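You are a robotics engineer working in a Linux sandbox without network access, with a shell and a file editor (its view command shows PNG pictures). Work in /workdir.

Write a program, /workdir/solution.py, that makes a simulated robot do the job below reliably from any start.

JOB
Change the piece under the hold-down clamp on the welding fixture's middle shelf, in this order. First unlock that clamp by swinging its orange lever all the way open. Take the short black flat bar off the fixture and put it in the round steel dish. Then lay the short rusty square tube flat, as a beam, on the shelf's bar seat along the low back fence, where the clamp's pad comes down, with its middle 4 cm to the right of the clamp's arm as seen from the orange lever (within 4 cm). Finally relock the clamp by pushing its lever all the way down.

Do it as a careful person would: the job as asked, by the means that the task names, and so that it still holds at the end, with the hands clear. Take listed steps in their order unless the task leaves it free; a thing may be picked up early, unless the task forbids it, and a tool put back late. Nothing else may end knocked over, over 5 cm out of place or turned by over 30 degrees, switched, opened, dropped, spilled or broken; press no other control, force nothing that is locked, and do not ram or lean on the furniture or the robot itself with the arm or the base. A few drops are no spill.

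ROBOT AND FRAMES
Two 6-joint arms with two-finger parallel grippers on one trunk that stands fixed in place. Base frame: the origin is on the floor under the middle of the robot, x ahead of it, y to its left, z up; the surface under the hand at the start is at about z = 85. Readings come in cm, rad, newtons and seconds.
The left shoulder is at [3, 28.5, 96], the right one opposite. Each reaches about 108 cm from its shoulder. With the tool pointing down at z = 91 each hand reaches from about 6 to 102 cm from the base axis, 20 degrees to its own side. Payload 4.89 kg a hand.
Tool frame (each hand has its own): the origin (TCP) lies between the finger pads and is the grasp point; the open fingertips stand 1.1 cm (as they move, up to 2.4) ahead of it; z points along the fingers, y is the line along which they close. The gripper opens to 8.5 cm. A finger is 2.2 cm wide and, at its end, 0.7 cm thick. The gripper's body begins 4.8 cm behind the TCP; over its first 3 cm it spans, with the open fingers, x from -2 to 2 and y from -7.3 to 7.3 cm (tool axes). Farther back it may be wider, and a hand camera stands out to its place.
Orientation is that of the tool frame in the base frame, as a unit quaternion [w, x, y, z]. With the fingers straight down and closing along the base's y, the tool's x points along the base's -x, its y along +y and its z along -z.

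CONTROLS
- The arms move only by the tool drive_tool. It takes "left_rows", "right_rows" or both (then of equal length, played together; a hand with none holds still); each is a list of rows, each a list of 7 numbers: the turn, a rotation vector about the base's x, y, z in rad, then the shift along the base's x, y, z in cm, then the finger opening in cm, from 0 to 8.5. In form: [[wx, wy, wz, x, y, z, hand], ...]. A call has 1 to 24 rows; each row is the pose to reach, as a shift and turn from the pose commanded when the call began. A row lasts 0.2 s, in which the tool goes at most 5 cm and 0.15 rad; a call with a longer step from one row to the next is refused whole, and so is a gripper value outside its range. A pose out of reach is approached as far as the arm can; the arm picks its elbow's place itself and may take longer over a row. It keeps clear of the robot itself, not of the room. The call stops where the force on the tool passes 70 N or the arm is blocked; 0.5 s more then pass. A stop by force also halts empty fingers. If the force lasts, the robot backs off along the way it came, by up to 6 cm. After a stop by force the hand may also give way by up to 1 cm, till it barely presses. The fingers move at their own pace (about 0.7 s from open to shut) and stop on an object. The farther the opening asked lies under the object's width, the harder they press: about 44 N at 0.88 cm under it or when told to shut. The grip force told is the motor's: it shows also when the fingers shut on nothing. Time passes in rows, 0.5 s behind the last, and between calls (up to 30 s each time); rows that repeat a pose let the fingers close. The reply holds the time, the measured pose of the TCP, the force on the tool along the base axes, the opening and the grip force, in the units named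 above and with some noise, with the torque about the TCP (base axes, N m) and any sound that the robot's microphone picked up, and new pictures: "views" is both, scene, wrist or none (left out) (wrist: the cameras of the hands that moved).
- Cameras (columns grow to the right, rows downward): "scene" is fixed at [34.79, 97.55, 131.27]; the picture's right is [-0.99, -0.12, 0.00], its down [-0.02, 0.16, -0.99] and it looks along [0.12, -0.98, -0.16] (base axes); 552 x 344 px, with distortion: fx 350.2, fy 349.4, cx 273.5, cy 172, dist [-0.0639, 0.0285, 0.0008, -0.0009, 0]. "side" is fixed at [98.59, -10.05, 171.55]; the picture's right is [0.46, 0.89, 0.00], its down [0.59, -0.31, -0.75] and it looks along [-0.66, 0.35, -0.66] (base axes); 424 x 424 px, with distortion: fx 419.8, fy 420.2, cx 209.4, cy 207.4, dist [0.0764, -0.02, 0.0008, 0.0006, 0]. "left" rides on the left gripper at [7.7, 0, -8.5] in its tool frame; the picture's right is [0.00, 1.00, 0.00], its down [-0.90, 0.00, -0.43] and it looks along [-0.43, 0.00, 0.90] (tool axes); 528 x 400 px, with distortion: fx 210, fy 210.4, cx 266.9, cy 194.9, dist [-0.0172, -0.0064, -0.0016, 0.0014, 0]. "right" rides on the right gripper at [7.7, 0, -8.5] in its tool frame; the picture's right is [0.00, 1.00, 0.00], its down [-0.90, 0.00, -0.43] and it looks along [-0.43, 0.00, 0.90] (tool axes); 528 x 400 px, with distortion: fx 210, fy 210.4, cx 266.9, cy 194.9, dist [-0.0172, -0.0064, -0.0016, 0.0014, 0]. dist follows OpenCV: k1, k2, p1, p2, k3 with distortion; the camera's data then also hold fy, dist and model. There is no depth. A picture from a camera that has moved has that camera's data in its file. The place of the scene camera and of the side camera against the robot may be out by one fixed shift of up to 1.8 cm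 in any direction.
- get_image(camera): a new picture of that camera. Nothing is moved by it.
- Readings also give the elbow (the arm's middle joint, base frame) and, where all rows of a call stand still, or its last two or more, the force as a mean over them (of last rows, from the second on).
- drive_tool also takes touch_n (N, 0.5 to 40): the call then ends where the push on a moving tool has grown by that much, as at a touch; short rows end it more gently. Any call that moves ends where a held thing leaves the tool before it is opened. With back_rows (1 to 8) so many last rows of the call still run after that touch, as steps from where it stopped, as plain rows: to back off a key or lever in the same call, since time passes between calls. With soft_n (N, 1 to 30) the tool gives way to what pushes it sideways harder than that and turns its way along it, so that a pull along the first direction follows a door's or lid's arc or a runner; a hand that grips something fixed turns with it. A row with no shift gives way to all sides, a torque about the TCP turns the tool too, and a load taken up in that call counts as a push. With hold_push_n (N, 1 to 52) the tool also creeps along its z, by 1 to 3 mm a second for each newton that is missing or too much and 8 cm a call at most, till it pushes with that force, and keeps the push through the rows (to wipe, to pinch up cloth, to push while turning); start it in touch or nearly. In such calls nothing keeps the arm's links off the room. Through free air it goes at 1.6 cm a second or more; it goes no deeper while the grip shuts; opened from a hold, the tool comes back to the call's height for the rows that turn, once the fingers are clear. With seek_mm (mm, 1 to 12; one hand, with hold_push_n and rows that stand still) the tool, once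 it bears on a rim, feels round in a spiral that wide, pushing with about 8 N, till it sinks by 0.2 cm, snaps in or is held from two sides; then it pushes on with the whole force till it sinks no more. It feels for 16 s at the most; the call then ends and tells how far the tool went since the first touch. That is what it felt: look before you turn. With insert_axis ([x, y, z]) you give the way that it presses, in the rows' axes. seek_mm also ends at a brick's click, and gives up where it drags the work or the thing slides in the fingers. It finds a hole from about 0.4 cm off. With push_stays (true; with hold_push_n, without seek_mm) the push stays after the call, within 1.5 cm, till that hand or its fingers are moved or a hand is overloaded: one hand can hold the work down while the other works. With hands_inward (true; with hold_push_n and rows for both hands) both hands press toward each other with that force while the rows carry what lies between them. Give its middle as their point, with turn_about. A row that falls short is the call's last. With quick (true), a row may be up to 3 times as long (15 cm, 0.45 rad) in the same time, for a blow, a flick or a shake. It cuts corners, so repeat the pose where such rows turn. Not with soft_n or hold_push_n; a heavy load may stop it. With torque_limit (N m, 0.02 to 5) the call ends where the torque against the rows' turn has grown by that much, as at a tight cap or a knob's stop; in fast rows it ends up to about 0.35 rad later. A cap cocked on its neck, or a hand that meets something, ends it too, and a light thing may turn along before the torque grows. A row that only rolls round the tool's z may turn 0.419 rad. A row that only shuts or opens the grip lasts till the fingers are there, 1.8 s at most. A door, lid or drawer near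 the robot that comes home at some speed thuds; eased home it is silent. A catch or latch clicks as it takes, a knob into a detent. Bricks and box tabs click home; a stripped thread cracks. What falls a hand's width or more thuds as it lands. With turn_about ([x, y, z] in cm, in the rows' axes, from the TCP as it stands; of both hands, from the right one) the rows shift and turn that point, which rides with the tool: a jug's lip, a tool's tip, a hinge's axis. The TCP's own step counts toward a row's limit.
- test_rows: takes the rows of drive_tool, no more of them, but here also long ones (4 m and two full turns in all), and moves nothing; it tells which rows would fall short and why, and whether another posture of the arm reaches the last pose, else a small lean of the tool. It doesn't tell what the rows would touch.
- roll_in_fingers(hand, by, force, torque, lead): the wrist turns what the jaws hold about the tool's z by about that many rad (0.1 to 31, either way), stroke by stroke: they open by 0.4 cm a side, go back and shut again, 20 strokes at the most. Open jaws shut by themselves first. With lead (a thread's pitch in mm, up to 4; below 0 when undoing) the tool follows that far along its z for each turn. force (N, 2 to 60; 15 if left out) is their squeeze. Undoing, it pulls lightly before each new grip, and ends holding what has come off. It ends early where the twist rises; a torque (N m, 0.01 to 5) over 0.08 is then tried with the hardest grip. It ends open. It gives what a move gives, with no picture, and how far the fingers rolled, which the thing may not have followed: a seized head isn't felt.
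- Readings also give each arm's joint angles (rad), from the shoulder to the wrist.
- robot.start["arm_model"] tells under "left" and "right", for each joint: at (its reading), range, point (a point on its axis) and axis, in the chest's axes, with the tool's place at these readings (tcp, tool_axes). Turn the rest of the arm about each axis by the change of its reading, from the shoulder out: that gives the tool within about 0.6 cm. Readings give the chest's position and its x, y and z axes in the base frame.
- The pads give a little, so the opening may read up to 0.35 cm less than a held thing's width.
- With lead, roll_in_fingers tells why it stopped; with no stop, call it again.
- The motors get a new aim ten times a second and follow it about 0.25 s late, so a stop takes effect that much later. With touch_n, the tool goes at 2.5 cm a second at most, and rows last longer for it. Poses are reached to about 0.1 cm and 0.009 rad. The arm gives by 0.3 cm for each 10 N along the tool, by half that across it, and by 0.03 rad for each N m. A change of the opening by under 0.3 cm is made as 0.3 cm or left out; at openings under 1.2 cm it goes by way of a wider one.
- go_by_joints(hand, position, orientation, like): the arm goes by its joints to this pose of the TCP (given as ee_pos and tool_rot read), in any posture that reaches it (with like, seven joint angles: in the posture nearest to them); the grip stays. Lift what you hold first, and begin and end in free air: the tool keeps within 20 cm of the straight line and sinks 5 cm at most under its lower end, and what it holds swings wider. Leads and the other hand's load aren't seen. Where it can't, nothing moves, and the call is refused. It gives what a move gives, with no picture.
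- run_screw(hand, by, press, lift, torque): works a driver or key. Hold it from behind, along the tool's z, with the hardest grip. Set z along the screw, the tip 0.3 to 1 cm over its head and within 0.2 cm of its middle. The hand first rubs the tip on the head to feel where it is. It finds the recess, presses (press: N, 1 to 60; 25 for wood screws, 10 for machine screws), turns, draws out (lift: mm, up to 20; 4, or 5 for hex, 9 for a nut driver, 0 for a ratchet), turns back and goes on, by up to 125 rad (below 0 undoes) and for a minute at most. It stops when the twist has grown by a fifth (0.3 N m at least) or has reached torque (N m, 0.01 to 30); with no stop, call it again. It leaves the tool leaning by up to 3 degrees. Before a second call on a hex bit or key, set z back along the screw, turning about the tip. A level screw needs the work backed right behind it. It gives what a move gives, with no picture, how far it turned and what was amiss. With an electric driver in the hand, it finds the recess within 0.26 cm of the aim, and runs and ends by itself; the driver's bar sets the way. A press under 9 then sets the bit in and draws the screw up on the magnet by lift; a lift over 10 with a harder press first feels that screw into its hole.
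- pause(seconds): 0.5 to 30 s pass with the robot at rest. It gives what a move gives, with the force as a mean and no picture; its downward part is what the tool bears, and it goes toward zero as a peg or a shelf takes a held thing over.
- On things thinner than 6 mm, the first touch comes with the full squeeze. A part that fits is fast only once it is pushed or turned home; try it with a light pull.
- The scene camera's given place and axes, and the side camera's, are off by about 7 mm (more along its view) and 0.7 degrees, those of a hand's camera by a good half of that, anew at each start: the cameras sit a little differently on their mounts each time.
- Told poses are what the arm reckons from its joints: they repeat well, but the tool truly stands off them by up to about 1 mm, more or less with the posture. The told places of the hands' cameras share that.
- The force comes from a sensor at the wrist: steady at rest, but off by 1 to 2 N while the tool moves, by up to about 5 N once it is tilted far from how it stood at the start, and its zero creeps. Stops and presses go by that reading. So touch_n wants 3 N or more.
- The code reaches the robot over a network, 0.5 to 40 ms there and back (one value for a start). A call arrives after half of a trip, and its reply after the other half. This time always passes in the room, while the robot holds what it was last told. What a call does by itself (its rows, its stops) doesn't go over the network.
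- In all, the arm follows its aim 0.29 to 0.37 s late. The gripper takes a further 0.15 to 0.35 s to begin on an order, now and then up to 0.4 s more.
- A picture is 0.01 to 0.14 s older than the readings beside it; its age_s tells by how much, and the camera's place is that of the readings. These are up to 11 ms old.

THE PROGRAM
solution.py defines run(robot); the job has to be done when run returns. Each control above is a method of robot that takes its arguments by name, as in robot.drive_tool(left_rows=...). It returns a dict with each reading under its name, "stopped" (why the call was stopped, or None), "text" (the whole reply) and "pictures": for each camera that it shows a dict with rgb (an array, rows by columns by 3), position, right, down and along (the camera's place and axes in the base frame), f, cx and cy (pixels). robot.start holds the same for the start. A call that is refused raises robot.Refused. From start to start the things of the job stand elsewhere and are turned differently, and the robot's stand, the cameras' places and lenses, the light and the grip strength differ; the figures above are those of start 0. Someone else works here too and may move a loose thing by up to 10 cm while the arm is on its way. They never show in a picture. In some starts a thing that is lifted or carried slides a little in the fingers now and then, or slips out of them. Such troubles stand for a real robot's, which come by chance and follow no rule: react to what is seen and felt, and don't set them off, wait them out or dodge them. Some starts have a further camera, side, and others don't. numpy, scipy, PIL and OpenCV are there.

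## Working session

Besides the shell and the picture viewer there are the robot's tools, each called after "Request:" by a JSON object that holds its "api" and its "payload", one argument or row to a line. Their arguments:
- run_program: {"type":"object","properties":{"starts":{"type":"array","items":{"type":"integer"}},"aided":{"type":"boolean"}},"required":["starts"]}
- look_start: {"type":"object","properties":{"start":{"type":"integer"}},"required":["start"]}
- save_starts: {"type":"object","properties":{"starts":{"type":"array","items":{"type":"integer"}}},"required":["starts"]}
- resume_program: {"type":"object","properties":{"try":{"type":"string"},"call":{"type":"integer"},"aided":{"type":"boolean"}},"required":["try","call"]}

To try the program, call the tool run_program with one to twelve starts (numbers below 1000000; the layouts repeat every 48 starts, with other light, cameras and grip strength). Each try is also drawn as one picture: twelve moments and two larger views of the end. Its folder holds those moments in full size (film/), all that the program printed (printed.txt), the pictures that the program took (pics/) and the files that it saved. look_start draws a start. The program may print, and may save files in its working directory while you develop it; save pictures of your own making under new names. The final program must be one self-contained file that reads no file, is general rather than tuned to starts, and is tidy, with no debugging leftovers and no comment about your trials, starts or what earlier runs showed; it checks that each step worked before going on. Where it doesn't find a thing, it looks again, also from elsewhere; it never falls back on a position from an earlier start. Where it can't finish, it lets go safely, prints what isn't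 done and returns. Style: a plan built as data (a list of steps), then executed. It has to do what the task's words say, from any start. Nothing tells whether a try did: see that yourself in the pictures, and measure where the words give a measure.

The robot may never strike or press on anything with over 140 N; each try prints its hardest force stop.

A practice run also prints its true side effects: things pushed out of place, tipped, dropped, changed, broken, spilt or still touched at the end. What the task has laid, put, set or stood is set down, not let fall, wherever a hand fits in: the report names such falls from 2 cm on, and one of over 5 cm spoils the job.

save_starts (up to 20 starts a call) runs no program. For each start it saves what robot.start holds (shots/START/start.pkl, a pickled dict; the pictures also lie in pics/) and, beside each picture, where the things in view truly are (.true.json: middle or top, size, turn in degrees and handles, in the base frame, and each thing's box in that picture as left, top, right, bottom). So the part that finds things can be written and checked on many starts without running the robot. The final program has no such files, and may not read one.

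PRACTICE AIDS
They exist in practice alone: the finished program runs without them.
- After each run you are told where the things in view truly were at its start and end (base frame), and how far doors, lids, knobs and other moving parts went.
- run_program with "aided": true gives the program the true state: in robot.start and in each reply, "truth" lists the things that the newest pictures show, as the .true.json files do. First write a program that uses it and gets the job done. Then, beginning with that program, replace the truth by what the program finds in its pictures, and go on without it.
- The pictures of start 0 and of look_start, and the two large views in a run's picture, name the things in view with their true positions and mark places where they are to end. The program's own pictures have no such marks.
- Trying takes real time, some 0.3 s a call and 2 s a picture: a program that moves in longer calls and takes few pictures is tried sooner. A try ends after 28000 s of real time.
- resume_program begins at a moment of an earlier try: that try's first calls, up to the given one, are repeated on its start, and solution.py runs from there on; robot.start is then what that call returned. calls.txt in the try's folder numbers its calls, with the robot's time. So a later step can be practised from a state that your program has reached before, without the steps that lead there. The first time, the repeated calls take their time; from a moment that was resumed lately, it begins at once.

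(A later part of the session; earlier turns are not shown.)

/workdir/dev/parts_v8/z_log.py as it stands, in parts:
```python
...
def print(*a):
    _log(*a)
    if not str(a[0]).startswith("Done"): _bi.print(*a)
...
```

Request:
{"api": "run_program", "payload": {
  "starts": [1122,1123,1124,1125,1126,1127,1128,1129,1130,1131,1132,1133]
}}

```text
start 1122: the program ran to its end; ended at 449 s after 172 calls; force stops 0; side effects: none; picture: runs/043_start1122/film.png
truly, at the start (base frame, cm): middle clamp lever middle [72.8, 28.8, 116.8], turned to -0.0 degrees (shut 0.0, open 58.0); flat bar middle [89.0, 25.0, 112.9], turned -90.0 degrees; steel parts dish middle [58.7, -14.7, 87.1], turned -164.0 degrees; rusty tube end middle [60.1, 21.8, 86.3], turned 63.0 degrees; crossbar seat top [90.4, 30.1, 112.3], turned -90.0 degrees
truly, at the end (base frame, cm): middle clamp lever middle [72.8, 28.8, 116.8], turned to -0.0 degrees (shut 0.0, open 58.0); flat bar middle [58.3, -14.9, 87.3], turned -145.0 degrees; steel parts dish middle [58.5, -15.2, 87.1], turned -171.0 degrees; rusty tube end middle [90.4, 24.7, 113.6], turned 90.0 degrees; crossbar seat top [90.4, 30.1, 112.3], turned -90.0 degrees
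truly, parts that move: middle clamp lever turns from 0 (shut) to 58 (open) degrees: -0 at the start, -0 to 57.7 on the way, -0 at the end; middle clamp bar turns from -1 (shut) to 82 (open) degrees: -0 at the start, -0 to 78.8 on the way, 0 at the end; right clamp bar turns from -1 (shut) to 82 (open) degrees: 0 at the start, 0 to 0 on the way, -0 at the end; right push clamp lever turns from 0 (shut) to 98 (open) degrees: 0 at the start, 0 to 0 on the way, 0 at the end; right clamp lever turns from 0 (shut) to 58 (open) degrees: -0 at the start, -0 to -0 on the way, 0 at the end; left clamp bar turns from -1 (shut) to 82 (open) degrees: 0 at the start, 0 to 0 on the way, -0 at the end; left push clamp lever turns from 0 (shut) to 98 (open) degrees: 98 at the start, 98 to 98 on the way, 98 at the end; torch trigger slides from 0 (shut) to 5 (open) mm: -0 at the start, -0 to -0 on the way, -0 at the end
Done: find the fixture.
Done: unlock the middle clamp.
Done: put the flat bar in the dish.
Done: lay the tube on the bar seat.
Done: relock the middle clamp.
Done: see that both pieces are still in place.
Done: take the hands away.

start 1123: the program ran to its end; ended at 391 s after 155 calls; force stops 0; side effects: none; picture: runs/043_start1123/film.png
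truly, at the start (base frame, cm): middle clamp lever middle [52.8, 28.8, 116.8], turned to -0.0 degrees (shut 0.0, open 58.0); flat bar middle [69.0, 25.0, 112.9], turned -90.0 degrees; steel parts dish middle [36.2, -18.6, 87.1], turned 80.0 degrees; rusty tube end middle [39.8, 8.1, 86.3], turned 10.0 degrees; crossbar seat top [70.4, 30.1, 112.3], turned -90.0 degrees; right clamp bar middle [66.3, -1.0, 138.7], turned to 0.0 degrees (shut -1.0, open 82.0); right clamp lever middle [67.9, -14.5, 138.7], turned to -0.0 degrees (shut 0.0, open 58.0); right push clamp lever middle [69.7, -8.6, 133.5], turned to 0.0 degrees (shut 0.0, open 98.0); middle clamp bar middle [66.4, 28.8, 118.2], turned to -0.0 degrees (shut -1.0, open 82.0); left clamp bar middle [66.3, 61.2, 138.1], turned to 0.0 degrees (shut -1.0, open 82.0)
truly, at the end (base frame, cm): middle clamp lever middle [52.8, 28.8, 116.8], turned to -0.0 degrees (shut 0.0, open 58.0); flat bar middle [36.0, -18.3, 87.2], turned 119.0 degrees; steel parts dish middle [36.0, -18.3, 87.1], turned 80.0 degrees; rusty tube end middle [70.3, 24.7, 113.6], turned 90.0 degrees; crossbar seat top [70.4, 30.1, 112.3], turned -90.0 degrees; left clamp bar middle [66.3, 61.2, 138.1], turned to -0.0 degrees (shut -1.0, open 82.0); left push clamp lever middle [67.1, 63.6, 133.6], turned to 98.0 degrees (shut 0.0, open 98.0); left push clamp plunger middle [71.1, 62.0, 133.6], slid to 1.21 (shut -0.1, open 1.4); middle clamp bar middle [66.4, 28.8, 118.2], turned to 0.0 degrees (shut -1.0, open 82.0); left clamp lever middle [67.9, 74.7, 138.1], turned to 0.0 degrees (shut 0.0, open 58.0); foot plate middle [37.4, -35.0, 91.3], turned -90.0 degrees
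truly, parts that move: middle clamp lever turns from 0 (shut) to 58 (open) degrees: -0 at the start, -0 to 58 on the way, -0 at the end; right clamp bar turns from -1 (shut) to 82 (open) degrees: 0 at the start, 0 to 0 on the way, -0 at the end; right clamp lever turns from 0 (shut) to 58 (open) degrees: -0 at the start, -0 to -0 on the way, 0 at the end; right push clamp lever turns from 0 (shut) to 98 (open) degrees: 0 at the start, 0 to 0 on the way, 0 at the end; middle clamp bar turns from -1 (shut) to 82 (open) degrees: -0 at the start, -0 to 79.8 on the way, 0 at the end; left clamp bar turns from -1 (shut) to 82 (open) degrees: 0 at the start, 0 to 0 on the way, -0 at the end; left push clamp plunger slides from -1 (shut) to 14 (open) mm: 12.1 at the start, 12.1 to 12.1 on the way, 12.1 at the end; left push clamp lever turns from 0 (shut) to 98 (open) degrees: 98 at the start, 98 to 98 on the way, 98 at the end
Done: find the fixture.
Done: unlock the middle clamp.
The flat bar slipped out of the left hand.
Trying to put the flat bar in the dish: the flat bar has to be taken again.
Done: put the flat bar in the dish.
Trying to lay the tube on the bar seat: the left arm was held up: stopped in row 10 (left hand): the held thing left the tool; the commanded pose is now the measured one.
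The square tube slipped out of the left hand.
Done: lay the tube on the bar seat.
Done: relock the middle clamp.
Done: see that both pieces are still in place.
Done: take the hands away.

start 1124: the program ran to its end; ended at 263 s after 106 calls; force stops 0; side effects: none; picture: runs/043_start1124/film.png
truly, at the start (base frame, cm): middle clamp lever middle [47.8, 13.8, 116.8], turned to -0.0 degrees (shut 0.0, open 58.0); flat bar middle [64.0, 10.0, 112.9], turned -90.0 degrees; steel parts dish middle [33.4, -11.8, 87.1], turned 60.0 degrees; rusty tube end middle [41.6, 19.0, 86.3], turned 24.0 degrees; crossbar seat top [65.4, 15.1, 112.3], turned -90.0 degrees; right clamp bar middle [61.3, -16.0, 138.7], turned to 0.0 degrees (shut -1.0, open 82.0); right push clamp lever middle [64.7, -23.6, 133.5], turned to 0.0 degrees (shut 0.0, open 98.0); right clamp lever middle [62.9, -29.5, 138.7], turned to -0.0 degrees (shut 0.0, open 58.0); middle clamp bar middle [61.4, 13.8, 118.2], turned to -0.0 degrees (shut -1.0, open 82.0); left clamp bar middle [61.3, 46.2, 138.1], turned to 0.0 degrees (shut -1.0, open 82.0); left push clamp lever middle [62.1, 48.6, 133.6], turned to 98.0 degrees (shut 0.0, open 98.0); foot plate middle [65.9, -12.6, 104.8], turned -90.0 degrees; left push clamp plunger middle [66.1, 47.0, 133.6], slid to 1.21 (shut -0.1, open 1.4)
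truly, at the end (base frame, cm): middle clamp lever middle [47.8, 13.8, 116.8], turned to -0.0 degrees (shut 0.0, open 58.0); flat bar middle [33.4, -11.9, 87.3], turned -120.0 degrees; steel parts dish middle [33.4, -11.8, 87.1], turned 60.0 degrees; rusty tube end middle [65.4, 9.8, 113.6], turned 90.0 degrees; crossbar seat top [65.4, 15.1, 112.3], turned -90.0 degrees; left clamp bar middle [61.3, 46.2, 138.1], turned to -0.0 degrees (shut -1.0, open 82.0); left push clamp lever middle [62.1, 48.6, 133.6], turned to 98.0 degrees (shut 0.0, open 98.0); left clamp lever middle [62.9, 59.7, 138.1], turned to 0.0 degrees (shut 0.0, open 58.0); left push clamp plunger middle [66.1, 47.0, 133.6], slid to 1.21 (shut -0.1, open 1.4); right clamp lever middle [62.9, -29.5, 138.7], turned to 0.0 degrees (shut 0.0, open 58.0); right push clamp lever middle [64.7, -23.6, 133.5], turned to 0.0 degrees (shut 0.0, open 98.0); foot plate middle [32.4, -50.0, 91.3], turned -90.0 degrees; right clamp bar middle [61.3, -16.0, 138.7], turned to -0.0 degrees (shut -1.0, open 82.0); foot plate middle [33.3, -50.2, 90.7], turned -90.0 degrees; foot plate middle [33.0, -50.2, 90.1], turned -90.0 degrees; foot plate middle [65.4, 41.8, 104.8], turned -90.0 degrees
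truly, parts that move: middle clamp lever turns from 0 (shut) to 58 (open) degrees: -0 at the start, -0 to 58 on the way, -0 at the end; right clamp bar turns from -1 (shut) to 82 (open) degrees: 0 at the start, 0 to 0 on the way, -0 at the end; right push clamp lever turns from 0 (shut) to 98 (open) degrees: 0 at the start, 0 to 0 on the way, 0 at the end; right clamp lever turns from 0 (shut) to 58 (open) degrees: -0 at the start, -0 to -0 on the way, 0 at the end; middle clamp bar turns from -1 (shut) to 82 (open) degrees: -0 at the start, -0 to 79.8 on the way, 0 at the end; left clamp bar turns from -1 (shut) to 82 (open) degrees: 0 at the start, 0 to 0 on the way, -0 at the end; left push clamp lever turns from 0 (shut) to 98 (open) degrees: 98 at the start, 98 to 98 on the way, 98 at the end; left push clamp plunger slides from -1 (shut) to 14 (open) mm: 12.1 at the start, 12.1 to 12.1 on the way, 12.1 at the end
Done: find the fixture.
Done: unlock the middle clamp.
Done: put the flat bar in the dish.
Done: lay the tube on the bar seat.
Done: relock the middle clamp.
Done: see that both pieces are still in place.
Done: take the hands away.

start 1125: the program ran to its end; ended at 309 s after 125 calls; force stops 0; side effects: none; picture: runs/043_start1125/film.png
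truly, at the start (base frame, cm): middle clamp lever middle [42.8, 18.8, 116.8], turned to -0.0 degrees (shut 0.0, open 58.0); flat bar middle [59.0, 15.0, 112.9], turned -90.0 degrees; steel parts dish middle [32.4, -9.9, 87.1], turned -129.0 degrees; rusty tube end middle [24.5, 4.9, 86.3], turned 171.0 degrees; crossbar seat top [60.4, 20.1, 112.3], turned -90.0 degrees; right clamp bar middle [56.3, -11.0, 138.7], turned to 0.0 degrees (shut -1.0, open 82.0); right push clamp lever middle [59.7, -18.6, 133.5], turned to 0.0 degrees (shut 0.0, open 98.0); right clamp lever middle [57.9, -24.5, 138.7], turned to -0.0 degrees (shut 0.0, open 58.0); middle clamp bar middle [56.4, 18.8, 118.2], turned to -0.0 degrees (shut -1.0, open 82.0); left clamp bar middle [56.3, 51.2, 138.1], turned to 0.0 degrees (shut -1.0, open 82.0); foot plate middle [60.9, -7.6, 104.8], turned -90.0 degrees; left push clamp lever middle [57.1, 53.6, 133.6], turned to 98.0 degrees (shut 0.0, open 98.0); left push clamp plunger middle [61.1, 52.0, 133.6], slid to 1.21 (shut -0.1, open 1.4)
truly, at the end (base frame, cm): middle clamp lever middle [42.8, 18.8, 116.8], turned to -0.0 degrees (shut 0.0, open 58.0); flat bar middle [32.4, -9.9, 87.4], turned -75.0 degrees; steel parts dish middle [32.4, -9.9, 87.1], turned -129.0 degrees; rusty tube end middle [60.3, 14.8, 113.6], turned -90.0 degrees; crossbar seat top [60.4, 20.1, 112.3], turned -90.0 degrees; left clamp bar middle [56.3, 51.2, 138.1], turned to -0.0 degrees (shut -1.0, open 82.0); left push clamp lever middle [57.1, 53.6, 133.6], turned to 98.0 degrees (shut 0.0, open 98.0); left push clamp plunger middle [61.1, 52.0, 133.6], slid to 1.21 (shut -0.1, open 1.4); left clamp lever middle [57.9, 64.7, 138.1], turned to 0.0 degrees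 (shut 0.0, open 58.0); right push clamp lever middle [59.7, -18.6, 133.5], turned to 0.0 degrees (shut 0.0, open 98.0); foot plate middle [60.4, 46.8, 104.8], turned -90.0 degrees; middle clamp bar middle [56.4, 18.8, 118.2], turned to 0.0 degrees (shut -1.0, open 82.0); foot plate middle [27.4, -45.0, 91.3], turned -90.0 degrees; foot plate middle [28.3, -45.2, 90.7], turned -90.0 degrees; right clamp bar middle [56.3, -11.0, 138.7], turned to -0.0 degrees (shut -1.0, open 82.0); foot plate middle [28.0, -45.2, 90.1], turned -90.0 degrees
truly, parts that move: middle clamp lever turns from 0 (shut) to 58 (open) degrees: -0 at the start, -0 to 58 on the way, -0 at the end; right clamp bar turns from -1 (shut) to 82 (open) degrees: 0 at the start, 0 to 0 on the way, -0 at the end; right push clamp lever turns from 0 (shut) to 98 (open) degrees: 0 at the start, 0 to 0 on the way, 0 at the end; right clamp lever turns from 0 (shut) to 58 (open) degrees: -0 at the start, -0 to -0 on the way, 0 at the end; middle clamp bar turns from -1 (shut) to 82 (open) degrees: -0 at the start, -0 to 79.8 on the way, 0 at the end; left clamp bar turns from -1 (shut) to 82 (open) degrees: 0 at the start, 0 to 0 on the way, -0 at the end; left push clamp lever turns from 0 (shut) to 98 (open) degrees: 98 at the start, 98 to 98 on the way, 98 at the end; left push clamp plunger slides from -1 (shut) to 14 (open) mm: 12.1 at the start, 12.1 to 12.1 on the way, 12.1 at the end
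Done: find the fixture.
Done: unlock the middle clamp.
Done: put the flat bar in the dish.
Trying to lay the tube on the bar seat: the fingers did not close squarely on the square tube.
Done: lay the tube on the bar seat.
Done: relock the middle clamp.
Done: see that both pieces are still in place.
Done: take the hands away.

start 1126: the program ran to its end; ended at 258 s after 105 calls; force stops 0; side effects: none; picture: runs/043_start1126/film.png
truly, at the start (base frame, cm): middle clamp lever middle [62.8, 18.8, 116.8], turned to -0.0 degrees (shut 0.0, open 58.0); flat bar middle [79.0, 15.0, 112.9], turned -90.0 degrees; steel parts dish middle [48.6, -24.6, 87.1], turned 142.0 degrees; rusty tube end middle [49.8, 24.0, 86.3], turned -68.0 degrees; crossbar seat top [80.4, 20.1, 112.3], turned -90.0 degrees; right clamp bar middle [76.3, -11.0, 138.7], turned to 0.0 degrees (shut -1.0, open 82.0); right clamp lever middle [77.9, -24.5, 138.7], turned to -0.0 degrees (shut 0.0, open 58.0)
truly, at the end (base frame, cm): middle clamp lever middle [62.8, 18.8, 116.8], turned to -0.0 degrees (shut 0.0, open 58.0); flat bar middle [48.7, -24.6, 87.4], turned -60.0 degrees; steel parts dish middle [48.6, -24.6, 87.1], turned 142.0 degrees; rusty tube end middle [80.3, 14.7, 113.6], turned -90.0 degrees; crossbar seat top [80.4, 20.1, 112.3], turned -90.0 degrees; left clamp bar middle [76.3, 51.2, 138.1], turned to -0.0 degrees (shut -1.0, open 82.0); left push clamp lever middle [77.1, 53.6, 133.6], turned to 98.0 degrees (shut 0.0, open 98.0)
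truly, parts that move: middle clamp lever turns from 0 (shut) to 58 (open) degrees: -0 at the start, -0 to 57.8 on the way, -0 at the end; right clamp bar turns from -1 (shut) to 82 (open) degrees: 0 at the start, 0 to 0 on the way, -0 at the end; right clamp lever turns from 0 (shut) to 58 (open) degrees: -0 at the start, -0 to -0 on the way, 0 at the end; middle clamp bar turns from -1 (shut) to 82 (open) degrees: -0 at the start, -0 to 79.3 on the way, 0 at the end; left clamp bar turns from -1 (shut) to 82 (open) degrees: 0 at the start, 0 to 0 on the way, -0 at the end; left push clamp lever turns from 0 (shut) to 98 (open) degrees: 98 at the start, 98 to 98 on the way, 98 at the end; torch trigger slides from 0 (shut) to 5 (open) mm: -0 at the start, -0 to -0 on the way, -0 at the end
Done: find the fixture.
Done: unlock the middle clamp.
Done: put the flat bar in the dish.
Done: lay the tube on the bar seat.
Done: relock the middle clamp.
Done: see that both pieces are still in place.
Done: take the hands away.

start 1127: the program ran to its end; ended at 277 s after 109 calls; force stops 0; side effects: none; picture: runs/043_start1127/film.png
truly, at the start (base frame, cm): middle clamp lever middle [57.8, 23.8, 116.8], turned to -0.0 degrees (shut 0.0, open 58.0); flat bar middle [74.0, 20.0, 112.9], turned -90.0 degrees; steel parts dish middle [47.1, -17.2, 87.1], turned 43.0 degrees; rusty tube end middle [51.2, 22.0, 86.3], turned 157.0 degrees; crossbar seat top [75.4, 25.1, 112.3], turned -90.0 degrees; right clamp bar middle [71.3, -6.0, 138.7], turned to 0.0 degrees (shut -1.0, open 82.0); right push clamp plunger middle [76.1, -5.6, 133.5], slid to 0.0 (shut -0.1, open 1.4); right push clamp lever middle [74.7, -13.6, 133.5], turned to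 0.0 degrees (shut 0.0, open 98.0); right clamp lever middle [72.9, -19.5, 138.7], turned to -0.0 degrees (shut 0.0, open 58.0)
truly, at the end (base frame, cm): middle clamp lever middle [57.8, 23.8, 116.8], turned to -0.0 degrees (shut 0.0, open 58.0); flat bar middle [47.1, -17.2, 87.4], turned -60.0 degrees; steel parts dish middle [47.1, -17.2, 87.1], turned 43.0 degrees; rusty tube end middle [75.4, 19.7, 113.6], turned -90.0 degrees; crossbar seat top [75.4, 25.1, 112.3], turned -90.0 degrees; left clamp bar middle [71.3, 56.2, 138.1], turned to -0.0 degrees (shut -1.0, open 82.0); left push clamp lever middle [72.1, 58.6, 133.6], turned to 98.0 degrees (shut 0.0, open 98.0); foot plate middle [42.4, -40.0, 91.3], turned -90.0 degrees
truly, parts that move: middle clamp lever turns from 0 (shut) to 58 (open) degrees: -0 at the start, -0 to 58 on the way, -0 at the end; right clamp bar turns from -1 (shut) to 82 (open) degrees: 0 at the start, 0 to 0 on the way, -0 at the end; right push clamp plunger slides from -1 (shut) to 14 (open) mm: 0 at the start, 0 to 0 on the way, 0 at the end; right push clamp lever turns from 0 (shut) to 98 (open) degrees: 0 at the start, 0 to 0 on the way, 0 at the end; right clamp lever turns from 0 (shut) to 58 (open) degrees: -0 at the start, -0 to -0 on the way, 0 at the end; middle clamp bar turns from -1 (shut) to 82 (open) degrees: -0 at the start, -0 to 79.8 on the way, 0 at the end; left clamp bar turns from -1 (shut) to 82 (open) degrees: 0 at the start, 0 to 0 on the way, -0 at the end; left push clamp lever turns from 0 (shut) to 98 (open) degrees: 98 at the start, 98 to 98 on the way, 98 at the end
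Done: find the fixture.
Done: unlock the middle clamp.
Done: put the flat bar in the dish.
Done: lay the tube on the bar seat.
Done: relock the middle clamp.
Done: see that both pieces are still in place.
Done: take the hands away.

start 1128: the program ran to its end; ended at 278 s after 111 calls; force stops 0; side effects: none; picture: runs/043_start1128/film.png
truly, at the start (base frame, cm): middle clamp lever middle [42.8, 18.8, 116.8], turned to -0.0 degrees (shut 0.0, open 58.0); flat bar middle [59.0, 15.0, 112.9], turned -90.0 degrees; steel parts dish middle [28.0, -20.9, 87.1], turned -7.0 degrees; rusty tube end middle [32.6, 8.8, 86.3], turned 45.0 degrees; crossbar seat top [60.4, 20.1, 112.3], turned -90.0 degrees; right clamp bar middle [56.3, -11.0, 138.7], turned to 0.0 degrees (shut -1.0, open 82.0); right push clamp lever middle [59.7, -18.6, 133.5], turned to 0.0 degrees (shut 0.0, open 98.0); right clamp lever middle [57.9, -24.5, 138.7], turned to -0.0 degrees (shut 0.0, open 58.0); middle clamp bar middle [56.4, 18.8, 118.2], turned to -0.0 degrees (shut -1.0, open 82.0); left clamp bar middle [56.3, 51.2, 138.1], turned to 0.0 degrees (shut -1.0, open 82.0); foot plate middle [60.9, -7.6, 104.8], turned -90.0 degrees; left clamp lever middle [57.9, 64.7, 138.1], turned to -0.0 degrees (shut 0.0, open 58.0); welding fixture middle [58.7, 19.8, 115.6], turned -90.0 degrees; foot plate middle [60.4, 46.8, 104.8], turned -90.0 degrees
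truly, at the end (base frame, cm): middle clamp lever middle [42.8, 18.8, 116.8], turned to -0.0 degrees (shut 0.0, open 58.0); flat bar middle [28.0, -20.9, 87.2], turned 105.0 degrees; steel parts dish middle [27.9, -20.8, 87.1], turned -8.0 degrees; rusty tube end middle [60.3, 14.9, 113.6], turned 90.0 degrees; crossbar seat top [60.4, 20.1, 112.3], turned -90.0 degrees; left clamp bar middle [56.3, 51.2, 138.1], turned to -0.0 degrees (shut -1.0, open 82.0); left clamp lever middle [57.9, 64.7, 138.1], turned to 0.0 degrees (shut 0.0, open 58.0); right clamp lever middle [57.9, -24.5, 138.7], turned to 0.0 degrees (shut 0.0, open 58.0); foot plate middle [60.4, 46.8, 104.8], turned -90.0 degrees; middle clamp bar middle [56.4, 18.8, 118.2], turned to 0.0 degrees (shut -1.0, open 82.0); foot plate middle [27.4, -45.0, 91.3], turned -90.0 degrees; foot plate middle [28.3, -45.2, 90.7], turned -90.0 degrees; right clamp bar middle [56.3, -11.0, 138.7], turned to -0.0 degrees (shut -1.0, open 82.0); foot plate middle [28.0, -45.2, 90.1], turned -90.0 degrees; foot plate middle [27.5, -45.1, 89.5], turned -88.0 degrees
truly, parts that move: middle clamp lever turns from 0 (shut) to 58 (open) degrees: -0 at the start, -0 to 58 on the way, -0 at the end; right clamp bar turns from -1 (shut) to 82 (open) degrees: 0 at the start, 0 to 0 on the way, -0 at the end; right push clamp lever turns from 0 (shut) to 98 (open) degrees: 0 at the start, 0 to 0 on the way, 0 at the end; right clamp lever turns from 0 (shut) to 58 (open) degrees: -0 at the start, -0 to -0 on the way, 0 at the end; middle clamp bar turns from -1 (shut) to 82 (open) degrees: -0 at the start, -0 to 79.8 on the way, 0 at the end; left clamp bar turns from -1 (shut) to 82 (open) degrees: 0 at the start, 0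 to 0 on the way, -0 at the end; left clamp lever turns from 0 (shut) to 58 (open) degrees: -0 at the start, -0 to -0 on the way, 0 at the end; left push clamp lever turns from 0 (shut) to 98 (open) degrees: 98 at the start, 98 to 98 on the way, 98 at the end
Done: find the fixture.
Done: unlock the middle clamp.
Done: put the flat bar in the dish.
Done: lay the tube on the bar seat.
Done: relock the middle clamp.
Done: see that both pieces are still in place.
Done: take the hands away.

start 1129: the program ran to its end; ended at 268 s after 106 calls; force stops 0; side effects: none; picture: runs/043_start1129/film.png
truly, at the start (base frame, cm): middle clamp lever middle [47.8, 23.8, 116.8], turned to -0.0 degrees (shut 0.0, open 58.0); flat bar middle [64.0, 20.0, 112.9], turned -90.0 degrees; steel parts dish middle [36.5, -25.0, 87.1], turned -96.0 degrees; rusty tube end middle [38.7, 4.6, 86.3], turned -178.0 degrees; crossbar seat top [65.4, 25.1, 112.3], turned -90.0 degrees; right clamp bar middle [61.3, -6.0, 138.7], turned to 0.0 degrees (shut -1.0, open 82.0); right push clamp lever middle [64.7, -13.6, 133.5], turned to 0.0 degrees (shut 0.0, open 98.0); right clamp lever middle [62.9, -19.5, 138.7], turned to -0.0 degrees (shut 0.0, open 58.0); middle clamp bar middle [61.4, 23.8, 118.2], turned to -0.0 degrees (shut -1.0, open 82.0); left clamp bar middle [61.3, 56.2, 138.1], turned to 0.0 degrees (shut -1.0, open 82.0); left push clamp lever middle [62.1, 58.6, 133.6], turned to 98.0 degrees (shut 0.0, open 98.0); left push clamp plunger middle [66.1, 57.0, 133.6], slid to 1.21 (shut -0.1, open 1.4); foot plate middle [65.9, -2.6, 104.8], turned -90.0 degrees
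truly, at the end (base frame, cm): middle clamp lever middle [47.8, 23.8, 116.8], turned to -0.0 degrees (shut 0.0, open 58.0); flat bar middle [36.4, -25.1, 87.3], turned 15.0 degrees; steel parts dish middle [36.5, -25.0, 87.1], turned -96.0 degrees; rusty tube end middle [65.4, 19.9, 113.6], turned -90.0 degrees; crossbar seat top [65.4, 25.1, 112.3], turned -90.0 degrees; left clamp bar middle [61.3, 56.2, 138.1], turned to -0.0 degrees (shut -1.0, open 82.0); left push clamp lever middle [62.1, 58.6, 133.6], turned to 98.0 degrees (shut 0.0, open 98.0); left push clamp plunger middle [66.1, 57.0, 133.6], slid to 1.21 (shut -0.1, open 1.4); left clamp lever middle [62.9, 69.7, 138.1], turned to 0.0 degrees (shut 0.0, open 58.0); middle clamp bar middle [61.4, 23.8, 118.2], turned to 0.0 degrees (shut -1.0, open 82.0); right clamp lever middle [62.9, -19.5, 138.7], turned to 0.0 degrees (shut 0.0, open 58.0); foot plate middle [32.4, -40.0, 91.3], turned -90.0 degrees; foot plate middle [65.4, 51.8, 104.8], turned -90.0 degrees; foot plate middle [33.3, -40.2, 90.7], turned -90.0 degrees; foot plate middle [33.0, -40.2, 90.1], turned -90.0 degrees
truly, parts that move: middle clamp lever turns from 0 (shut) to 58 (open) degrees: -0 at the start, -0 to 57.8 on the way, -0 at the end; right clamp bar turns from -1 (shut) to 82 (open) degrees: 0 at the start, 0 to 0 on the way, -0 at the end; right push clamp lever turns from 0 (shut) to 98 (open) degrees: 0 at the start, 0 to 0 on the way, 0 at the end; right clamp lever turns from 0 (shut) to 58 (open) degrees: -0 at the start, -0 to -0 on the way, 0 at the end; middle clamp bar turns from -1 (shut) to 82 (open) degrees: -0 at the start, -0 to 79.3 on the way, 0 at the end; left clamp bar turns from -1 (shut) to 82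 (open) degrees: 0 at the start, 0 to 0 on the way, -0 at the end; left push clamp lever turns from 0 (shut) to 98 (open) degrees: 98 at the start, 98 to 98 on the way, 98 at the end; left push clamp plunger slides from -1 (shut) to 14 (open) mm: 12.1 at the start, 12.1 to 12.1 on the way, 12.1 at the end
Done: find the fixture.
Done: unlock the middle clamp.
Done: put the flat bar in the dish.
Done: lay the tube on the bar seat.
Done: relock the middle clamp.
Done: see that both pieces are still in place.
Done: take the hands away.

start 1130: the program ran to its end; ended at 264 s after 107 calls; force stops 0; side effects: none; picture: runs/043_start1130/film.png
truly, at the start (base frame, cm): middle clamp lever middle [47.8, 23.8, 116.8], turned to -0.0 degrees (shut 0.0, open 58.0); flat bar middle [64.0, 20.0, 112.9], turned -90.0 degrees; steel parts dish middle [32.7, -11.6, 87.1], turned 124.0 degrees; rusty tube end middle [41.9, 15.2, 86.3], turned -141.0 degrees; crossbar seat top [65.4, 25.1, 112.3], turned -90.0 degrees; right clamp bar middle [61.3, -6.0, 138.7], turned to 0.0 degrees (shut -1.0, open 82.0); right push clamp lever middle [64.7, -13.6, 133.5], turned to 0.0 degrees (shut 0.0, open 98.0); middle clamp bar middle [61.4, 23.8, 118.2], turned to -0.0 degrees (shut -1.0, open 82.0); right clamp lever middle [62.9, -19.5, 138.7], turned to -0.0 degrees (shut 0.0, open 58.0); left clamp bar middle [61.3, 56.2, 138.1], turned to 0.0 degrees (shut -1.0, open 82.0); left push clamp lever middle [62.1, 58.6, 133.6], turned to 98.0 degrees (shut 0.0, open 98.0); left push clamp plunger middle [66.1, 57.0, 133.6], slid to 1.21 (shut -0.1, open 1.4); foot plate middle [65.9, -2.6, 104.8], turned -90.0 degrees; welding fixture middle [63.7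, 24.8, 115.6], turned -90.0 degrees
truly, at the end (base frame, cm): middle clamp lever middle [47.8, 23.8, 116.8], turned to -0.0 degrees (shut 0.0, open 58.0); flat bar middle [32.7, -11.6, 87.4], turned 150.0 degrees; steel parts dish middle [32.7, -11.6, 87.1], turned 124.0 degrees; rusty tube end middle [65.3, 19.8, 113.6], turned -90.0 degrees; crossbar seat top [65.4, 25.1, 112.3], turned -90.0 degrees; left clamp bar middle [61.3, 56.2, 138.1], turned to -0.0 degrees (shut -1.0, open 82.0); left push clamp lever middle [62.1, 58.6, 133.6], turned to 98.0 degrees (shut 0.0, open 98.0); left push clamp plunger middle [66.1, 57.0, 133.6], slid to 1.21 (shut -0.1, open 1.4); left clamp lever middle [62.9, 69.7, 138.1], turned to 0.0 degrees (shut 0.0, open 58.0); middle clamp bar middle [61.4, 23.8, 118.2], turned to 0.0 degrees (shut -1.0, open 82.0); right clamp lever middle [62.9, -19.5, 138.7], turned to 0.0 degrees (shut 0.0, open 58.0); foot plate middle [32.4, -40.0, 91.3], turned -90.0 degrees; foot plate middle [65.4, 51.8, 104.8], turned -90.0 degrees; foot plate middle [33.3, -40.2, 90.7], turned -90.0 degrees; foot plate middle [33.0, -40.2, 90.1], turned -90.0 degrees
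truly, parts that move: middle clamp lever turns from 0 (shut) to 58 (open) degrees: -0 at the start, -0 to 58 on the way, -0 at the end; right clamp bar turns from -1 (shut) to 82 (open) degrees: 0 at the start, 0 to 0 on the way, -0 at the end; right push clamp lever turns from 0 (shut) to 98 (open) degrees: 0 at the start, 0 to 0 on the way, 0 at the end; middle clamp bar turns from -1 (shut) to 82 (open) degrees: -0 at the start, -0 to 79.8 on the way, 0 at the end; right clamp lever turns from 0 (shut) to 58 (open) degrees: -0 at the start, -0 to -0 on the way, 0 at the end; left clamp bar turns from -1 (shut) to 82 (open) degrees: 0 at the start, 0 to 0 on the way, -0 at the end; left push clamp lever turns from 0 (shut) to 98 (open) degrees: 98 at the start, 98 to 98 on the way, 98 at the end; left push clamp plunger slides from -1 (shut) to 14 (open) mm: 12.1 at the start, 12.1 to 12.1 on the way, 12.1 at the end
Done: find the fixture.
Done: unlock the middle clamp.
Done: put the flat bar in the dish.
Done: lay the tube on the bar seat.
Done: relock the middle clamp.
Done: see that both pieces are still in place.
Done: take the hands away.

start 1131: the program ran to its end; ended at 270 s after 110 calls; force stops 0; side effects: none; picture: runs/043_start1131/film.png
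truly, at the start (base frame, cm): middle clamp lever middle [42.8, 18.8, 116.8], turned to -0.0 degrees (shut 0.0, open 58.0); flat bar middle [59.0, 15.0, 112.9], turned -90.0 degrees; steel parts dish middle [29.3, -20.4, 87.1], turned -86.0 degrees; rusty tube end middle [27.5, 8.3, 86.3], turned -102.0 degrees; crossbar seat top [60.4, 20.1, 112.3], turned -90.0 degrees; right clamp bar middle [56.3, -11.0, 138.7], turned to 0.0 degrees (shut -1.0, open 82.0); middle clamp bar middle [56.4, 18.8, 118.2], turned to -0.0 degrees (shut -1.0, open 82.0); left clamp bar middle [56.3, 51.2, 138.1], turned to 0.0 degrees (shut -1.0, open 82.0); left push clamp lever middle [57.1, 53.6, 133.6], turned to 98.0 degrees (shut 0.0, open 98.0); left push clamp plunger middle [61.1, 52.0, 133.6], slid to 1.21 (shut -0.1, open 1.4); foot plate middle [60.9, -7.6, 104.8], turned -90.0 degrees; left clamp lever middle [57.9, 64.7, 138.1], turned to -0.0 degrees (shut 0.0, open 58.0); welding fixture middle [58.7, 19.8, 115.6], turned -90.0 degrees; foot plate middle [60.4, 46.8, 104.8], turned -90.0 degrees
truly, at the end (base frame, cm): middle clamp lever middle [42.8, 18.8, 116.8], turned to -0.0 degrees (shut 0.0, open 58.0); flat bar middle [29.3, -20.5, 87.4], turned 120.0 degrees; steel parts dish middle [29.3, -20.4, 87.1], turned -86.0 degrees; rusty tube end middle [60.3, 14.8, 113.6], turned -90.0 degrees; crossbar seat top [60.4, 20.1, 112.3], turned -90.0 degrees; left clamp bar middle [56.3, 51.2, 138.1], turned to -0.0 degrees (shut -1.0, open 82.0); left push clamp lever middle [57.1, 53.6, 133.6], turned to 98.0 degrees (shut 0.0, open 98.0); left push clamp plunger middle [61.1, 52.0, 133.6], slid to 1.21 (shut -0.1, open 1.4); left clamp lever middle [57.9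, 64.7, 138.1], turned to 0.0 degrees (shut 0.0, open 58.0); foot plate middle [60.4, 46.8, 104.8], turned -90.0 degrees; middle clamp bar middle [56.4, 18.8, 118.2], turned to 0.0 degrees (shut -1.0, open 82.0); foot plate middle [27.4, -45.0, 91.3], turned -90.0 degrees; foot plate middle [28.3, -45.2, 90.7], turned -90.0 degrees; right clamp bar middle [56.3, -11.0, 138.7], turned to -0.0 degrees (shut -1.0, open 82.0); foot plate middle [28.0, -45.2, 90.1], turned -90.0 degrees; foot plate middle [27.5, -45.1, 89.5], turned -88.0 degrees
truly, parts that move: middle clamp lever turns from 0 (shut) to 58 (open) degrees: -0 at the start, -0 to 57.7 on the way, -0 at the end; right clamp bar turns from -1 (shut) to 82 (open) degrees: 0 at the start, 0 to 0 on the way, -0 at the end; middle clamp bar turns from -1 (shut) to 82 (open) degrees: -0 at the start, -0 to 79 on the way, 0 at the end; left clamp bar turns from -1 (shut) to 82 (open) degrees: 0 at the start, 0 to 0 on the way, -0 at the end; left push clamp lever turns from 0 (shut) to 98 (open) degrees: 98 at the start, 98 to 98 on the way, 98 at the end; left push clamp plunger slides from -1 (shut) to 14 (open) mm: 12.1 at the start, 12.1 to 12.1 on the way, 12.1 at the end; left clamp lever turns from 0 (shut) to 58 (open) degrees: -0 at the start, -0 to -0 on the way, 0 at the end; torch trigger slides from 0 (shut) to 5 (open) mm: -0 at the start, -0 to -0 on the way, -0 at the end
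Done: find the fixture.
Done: unlock the middle clamp.
Done: put the flat bar in the dish.
Done: lay the tube on the bar seat.
Done: relock the middle clamp.
Done: see that both pieces are still in place.
Done: take the hands away.

start 1132: the program ran to its end; ended at 415 s after 151 calls; force stops 0; side effects: none; picture: runs/043_start1132/film.png
truly, at the start (base frame, cm): middle clamp lever middle [72.8, 18.8, 116.8], turned to -0.0 degrees (shut 0.0, open 58.0); flat bar middle [89.0, 15.0, 112.9], turned -90.0 degrees; steel parts dish middle [60.8, -23.8, 87.1], turned -31.0 degrees; rusty tube end middle [60.1, 5.1, 86.3], turned 63.0 degrees; crossbar seat top [90.4, 20.1, 112.3], turned -90.0 degrees
truly, at the end (base frame, cm): middle clamp lever middle [72.8, 18.8, 116.8], turned to -0.0 degrees (shut 0.0, open 58.0); flat bar middle [60.3, -23.9, 87.4], turned 104.0 degrees; steel parts dish middle [60.8, -23.8, 87.1], turned -31.0 degrees; rusty tube end middle [90.4, 14.9, 113.6], turned 93.0 degrees; crossbar seat top [90.4, 20.1, 112.3], turned -90.0 degrees
truly, parts that move: middle clamp lever turns from 0 (shut) to 58 (open) degrees: -0 at the start, -0 to 58 on the way, -0 at the end; middle clamp bar turns from -1 (shut) to 82 (open) degrees: -0 at the start, -0 to 79.8 on the way, 0 at the end; right clamp bar turns from -1 (shut) to 82 (open) degrees: 0 at the start, 0 to 0 on the way, -0 at the end; right push clamp lever turns from 0 (shut) to 98 (open) degrees: 0 at the start, 0 to 0 on the way, 0 at the end; right clamp lever turns from 0 (shut) to 58 (open) degrees: -0 at the start, -0 to -0 on the way, 0 at the end; left clamp bar turns from -1 (shut) to 82 (open) degrees: 0 at the start, 0 to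 0 on the way, -0 at the end; left push clamp plunger slides from -1 (shut) to 14 (open) mm: 12.1 at the start, 12.1 to 12.1 on the way, 12.1 at the end; left push clamp lever turns from 0 (shut) to 98 (open) degrees: 98 at the start, 98 to 98 on the way, 98 at the end
Done: find the fixture.
Done: unlock the middle clamp.
Trying to put the flat bar in the dish: the left arm fell short of its aim.
Trying to put the flat bar in the dish: the left arm fell short of its aim.
Done: put the flat bar in the dish.
Done: lay the tube on the bar seat.
Done: relock the middle clamp.
Done: see that both pieces are still in place.
Done: take the hands away.

start 1133: the program ran to its end; ended at 295 s after 120 calls; force stops 0; side effects: none; picture: runs/043_start1133/film.png
truly, at the start (base frame, cm): middle clamp lever middle [57.8, 13.8, 116.8], turned to -0.0 degrees (shut 0.0, open 58.0); flat bar middle [74.0, 10.0, 112.9], turned -90.0 degrees; steel parts dish middle [41.2, -15.9, 87.1], turned 81.0 degrees; rusty tube end middle [51.4, 4.4, 86.3], turned 80.0 degrees; crossbar seat top [75.4, 15.1, 112.3], turned -90.0 degrees; right clamp bar middle [71.3, -16.0, 138.7], turned to 0.0 degrees (shut -1.0, open 82.0); right push clamp plunger middle [76.1, -15.6, 133.5], slid to 0.0 (shut -0.1, open 1.4); right push clamp lever middle [74.7, -23.6, 133.5], turned to 0.0 degrees (shut 0.0, open 98.0); middle clamp bar middle [71.4, 13.8, 118.2], turned to -0.0 degrees (shut -1.0, open 82.0); right clamp lever middle [72.9, -29.5, 138.7], turned to -0.0 degrees (shut 0.0, open 58.0)
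truly, at the end (base frame, cm): middle clamp lever middle [57.8, 13.8, 116.8], turned to -0.0 degrees (shut 0.0, open 58.0); flat bar middle [41.0, -15.5, 87.0], turned 122.0 degrees; steel parts dish middle [41.0, -15.5, 87.1], turned 84.0 degrees; rusty tube end middle [75.3, 9.8, 113.6], turned 90.0 degrees; crossbar seat top [75.4, 15.1, 112.3], turned -90.0 degrees; left clamp bar middle [71.3, 46.2, 138.1], turned to -0.0 degrees (shut -1.0, open 82.0); left push clamp lever middle [72.1, 48.6, 133.6], turned to 98.0 degrees (shut 0.0, open 98.0); left clamp lever middle [72.9, 59.7, 138.1], turned to 0.0 degrees (shut 0.0, open 58.0); foot plate middle [42.4, -50.0, 91.3], turned -90.0 degrees; right clamp lever middle [72.9, -29.5, 138.7], turned to 0.0 degrees (shut 0.0, open 58.0); foot plate middle [43.3, -50.2, 90.7], turned -90.0 degrees
truly, parts that move: middle clamp lever turns from 0 (shut) to 58 (open) degrees: -0 at the start, -0 to 58 on the way, -0 at the end; right clamp bar turns from -1 (shut) to 82 (open) degrees: 0 at the start, 0 to 0 on the way, -0 at the end; right push clamp plunger slides from -1 (shut) to 14 (open) mm: 0 at the start, 0 to 0 on the way, -0 at the end; right push clamp lever turns from 0 (shut) to 98 (open) degrees: 0 at the start, 0 to 0 on the way, 0 at the end; middle clamp bar turns from -1 (shut) to 82 (open) degrees: -0 at the start, -0 to 79.7 on the way, 0 at the end; right clamp lever turns from 0 (shut) to 58 (open) degrees: -0 at the start, -0 to -0 on the way, 0 at the end; left clamp bar turns from -1 (shut) to 82 (open) degrees: 0 at the start, 0 to 0 on the way, -0 at the end; left push clamp lever turns from 0 (shut) to 98 (open) degrees: 98 at the start, 98 to 98 on the way, 98 at the end
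Done: find the fixture.
Done: unlock the middle clamp.
Done: put the flat bar in the dish.
Trying to lay the tube on the bar seat: the fingers did not close squarely on the square tube.
Done: lay the tube on the bar seat.
Done: relock the middle clamp.
Done: see that both pieces are still in place.
Done: take the hands away.
```

```bash
cd /workdir && ls runs/043_start1132 runs/043_start1132/film runs/043_start1132/pics | head -80; cut -c1-260 runs/043_start1132/calls.txt | sed -n 25,100p
```

```text
runs/043_start1132:
calls.txt
film
film.png
pics
printed.txt
solution.py

runs/043_start1132/film:
00_0s.png
01_23s.png
02_51s.png
03_74s.png
04_102s.png
05_124s.png
06_156s.png
07_186s.png
08_236s.png
09_295s.png
10_349s.png
11_415s.png

runs/043_start1132/pics:
000_left.json
000_left.png
000_right.json
000_right.png
000_scene.json
000_scene.png
000_side.json
000_side.png
001_left.json
001_left.png
002_right.json
002_right.png
003_scene.json
003_scene.png
004_side.json
004_side.png
008_left.json
008_left.png
010_left.json
010_left.png
013_left.json
013_left.png
015_left.json
015_left.png
018_left.json
018_left.png
021_left.json
021_left.png
038_left.json
038_left.png
040_left.json
040_left.png
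060_left.json
060_left.png
063_left.json
063_left.png
073_left.json
073_left.png
089_left.json
089_left.png
105_left.json
105_left.png
118_left.json
118_left.png
120_left.json
120_left.png
123_left.json
123_left.png
138_left.json
138_left.png
152_left.json
152_left.png
164_left.json
164_left.png
167_left.json
167_left.png
180_left.json
25 64.8 s drive_tool
26 68.8 s drive_tool
27 73.9 s drive_tool
28 73.9 s get_image
29 76.5 s drive_tool
30 76.5 s get_image
31 81.6 s drive_tool
32 86.6 s drive_tool
33 90.9 s drive_tool
34 95.1 s drive_tool
35 97.6 s drive_tool
36 102.4 s drive_tool
37 107.9 s drive_tool
38 110.9 s drive_tool
39 115.8 s drive_tool
40 120.0 s drive_tool
41 124.5 s drive_tool
42 128.1 s drive_tool
43 128.2 s get_image
44 131.5 s drive_tool
45 131.6 s get_image
46 138.6 s drive_tool
47 140.0 s drive_tool
48 141.5 s drive_tool
49 142.9 s drive_tool
50 146.1 s drive_tool
51 147.6 s drive_tool
52 149.8 s drive_tool
53 149.8 s get_image
54 155.9 s drive_tool
55 158.6 s drive_tool
56 162.0 s drive_tool
57 165.7 s drive_tool
58 170.2 s drive_tool
59 171.8 s drive_tool
60 175.5 s drive_tool
61 179.7 s drive_tool
62 182.7 s drive_tool
63 186.0 s drive_tool
64 188.5 s drive_tool
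65 188.5 s get_image
66 193.3 s drive_tool
67 195.5 s drive_tool
68 199.2 s drive_tool
69 200.7 s drive_tool
70 201.9 s drive_tool
71 203.2 s drive_tool
72 205.2 s drive_tool
73 209.1 s drive_tool
74 210.3 s drive_tool
75 214.4 s drive_tool
76 218.5 s drive_tool
77 222.5 s drive_tool
78 222.6 s get_image
79 224.9 s drive_tool
80 230.8 s drive_tool
81 235.6 s drive_tool
82 237.9 s drive_tool
83 239.2 s drive_tool
84 240.4 s drive_tool
85 242.7 s drive_tool
86 246.3 s drive_tool
87 249.5 s drive_tool
88 252.2 s drive_tool
89 252.2 s get_image
90 257.9 s drive_tool
91 258.0 s get_image
92 265.1 s drive_tool
93 265.2 s get_image
94 266.7 s drive_tool
95 270.3 s drive_tool
96 272.6 s drive_tool
97 274.7 s drive_tool
98 275.9 s drive_tool
99 277.2 s drive_tool
100 279.4 s drive_tool
```

View /workdir/runs/043_start1132/film.png

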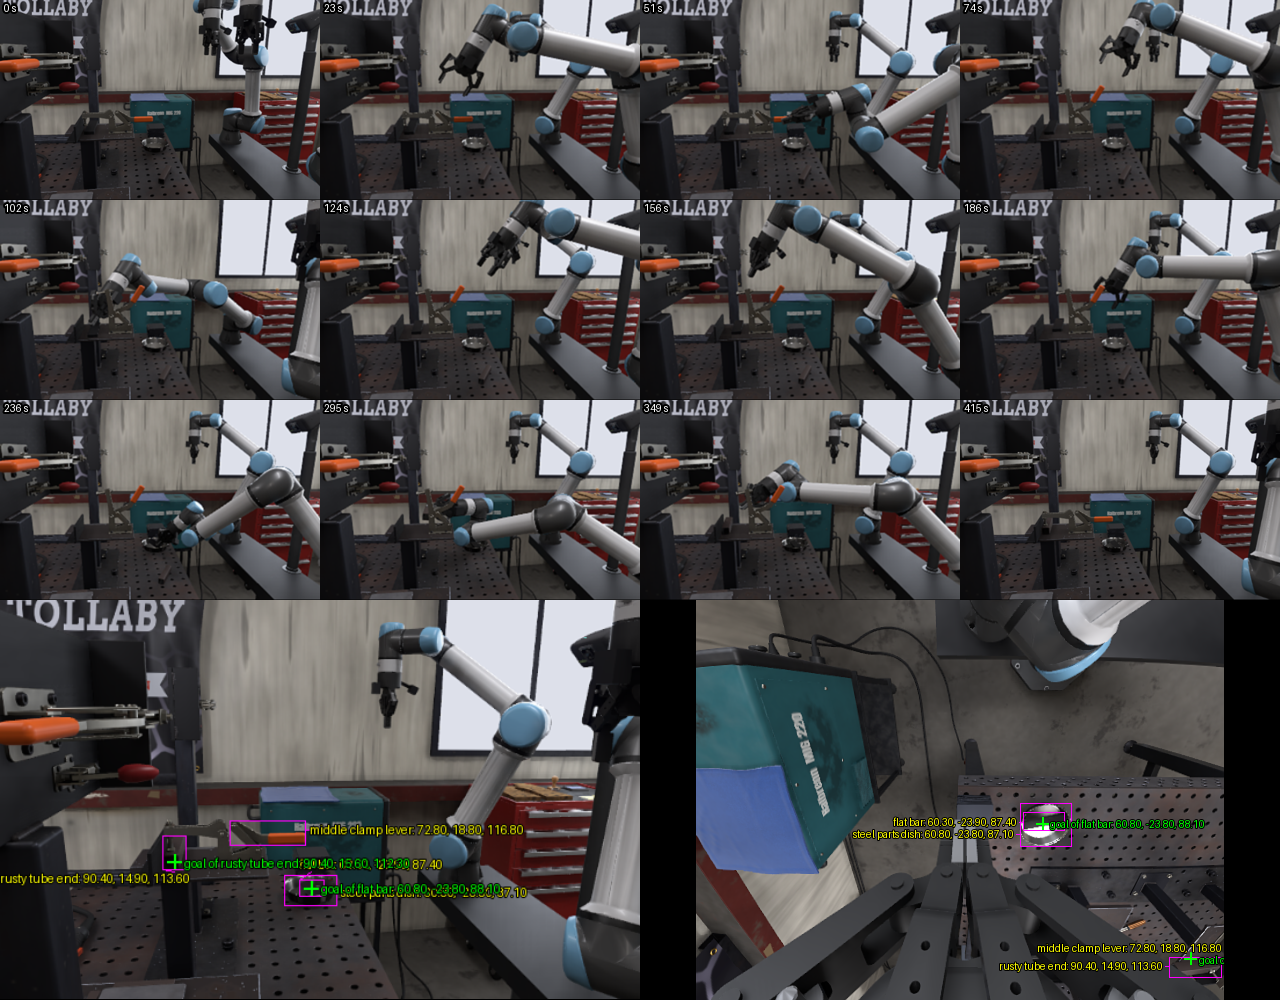

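```bash
cd /workdir && cp solution.py dev/final_v8.py && cat > solution.py <<'EOF'
def run(robot):
    print(robot.start["text"][:2500])
    print(robot.start.get("stopped"))
EOF
```

```text
(no output)
```

Request:
{"api": "resume_program", "payload": {
  "try": "043_start1132",
  "call": 46
}}

```text
start 1132: the program ran to its end; ended at 139 s after 0 calls; force stops 0; side effects: none; picture: runs/044_start1132/film.png
truly, at the start (base frame, cm): middle clamp lever middle [72.8, 18.8, 116.8], turned to -0.0 degrees (shut 0.0, open 58.0); flat bar middle [89.0, 15.0, 112.9], turned -90.0 degrees; steel parts dish middle [60.8, -23.8, 87.1], turned -31.0 degrees; rusty tube end middle [60.1, 5.1, 86.3], turned 63.0 degrees; crossbar seat top [90.4, 20.1, 112.3], turned -90.0 degrees
truly, at the end (base frame, cm): middle clamp lever middle [74.1, 18.8, 123.9], turned to 57.7 degrees (shut 0.0, open 58.0); flat bar middle [86.8, 15.1, 112.9], turned -89.0 degrees; steel parts dish middle [60.8, -23.8, 87.1], turned -31.0 degrees; rusty tube end middle [60.1, 5.1, 86.3], turned 63.0 degrees; crossbar seat top [90.4, 20.1, 112.3], turned -90.0 degrees; middle clamp bar middle [82.2, 18.8, 122.4], turned to 78.9 degrees (shut -1.0, open 82.0); right clamp bar middle [86.3, -11.0, 138.7], turned to -0.0 degrees (shut -1.0, open 82.0); welding fixture middle [88.7, 19.8, 115.6], turned -90.0 degrees; foot plate middle [90.9, -7.6, 104.8], turned -90.0 degrees; right push clamp lever middle [89.7, -18.6, 133.5], turned to 0.0 degrees (shut 0.0, open 98.0); right clamp lever middle [87.9, -24.5, 138.7], turned to 0.0 degrees (shut 0.0, open 58.0); knurled table bolt middle [82.5, 2.5, 86.2], turned -90.0 degrees; knurled table bolt middle [92.5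, 7.5, 86.2], turned -90.0 degrees; left clamp bar middle [86.3, 51.2, 138.1], turned to -0.0 degrees (shut -1.0, open 82.0)
truly, parts that move: middle clamp lever turns from 0 (shut) to 58 (open) degrees: -0 at the start, -0 to 57.9 on the way, 57.7 at the end; middle clamp bar turns from -1 (shut) to 82 (open) degrees: -0 at the start, -0 to 79.4 on the way, 78.9 at the end; right clamp bar turns from -1 (shut) to 82 (open) degrees: 0 at the start, 0 to 0 on the way, -0 at the end; right push clamp lever turns from 0 (shut) to 98 (open) degrees: 0 at the start, 0 to 0 on the way, 0 at the end; right clamp lever turns from 0 (shut) to 58 (open) degrees: -0 at the start, -0 to -0 on the way, 0 at the end; left clamp bar turns from -1 (shut) to 82 (open) degrees: 0 at the start, 0 to 0 on the way, -0 at the end; left push clamp plunger slides from -1 (shut) to 14 (open) mm: 12.1 at the start, 12.1 to 12.1 on the way, 12.1 at the end; left push clamp lever turns from 0 (shut) to 98 (open) degrees: 98 at the start, 98 to 98 on the way, 98 at the end
clock: 138.6
left_ee_pos: [73.52, 9.84, 126.98]
left_tool_rot: [0.117, -0.433, 0.859, -0.248]
left_ft_force: [-0.4, 0.0, 0.0]
left_torque: [-0.02, 0.0, 0.0]
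left_grip_width: 0.0
left_finger_force: 18.5
left_joint angles: [0.183, 0.325, 0.0, 1.082, 1.908, 1.325, 1.182]
left_elbow: [19.22, 38.81, 136.31]
right_ee_pos: [33.02, -47.92, 134.0]
right_tool_rot: [0.001, -0.001, 1.0, -0.002]
right_ft_force: [0.0, 0.2, 0.8]
right_torque: [-0.02, -0.02, 0.0]
right_grip_width: 0.0
right_finger_force: 18.8
right_joint angles: [-0.721, -0.421, 0.0, 1.353, 0.935, 1.573, -0.723]
right_elbow: [-6.59, -30.01, 134.81]
left joints allow a turn about the tool's z of: [4.189, -1.745]
chest position: [0.02, -0.0, 95.99]
chest axes: [[1.0, 0.0, 0.0], [0.0, 1.0, 0.0], [0.0, 0.0, 1.0]]
None
```

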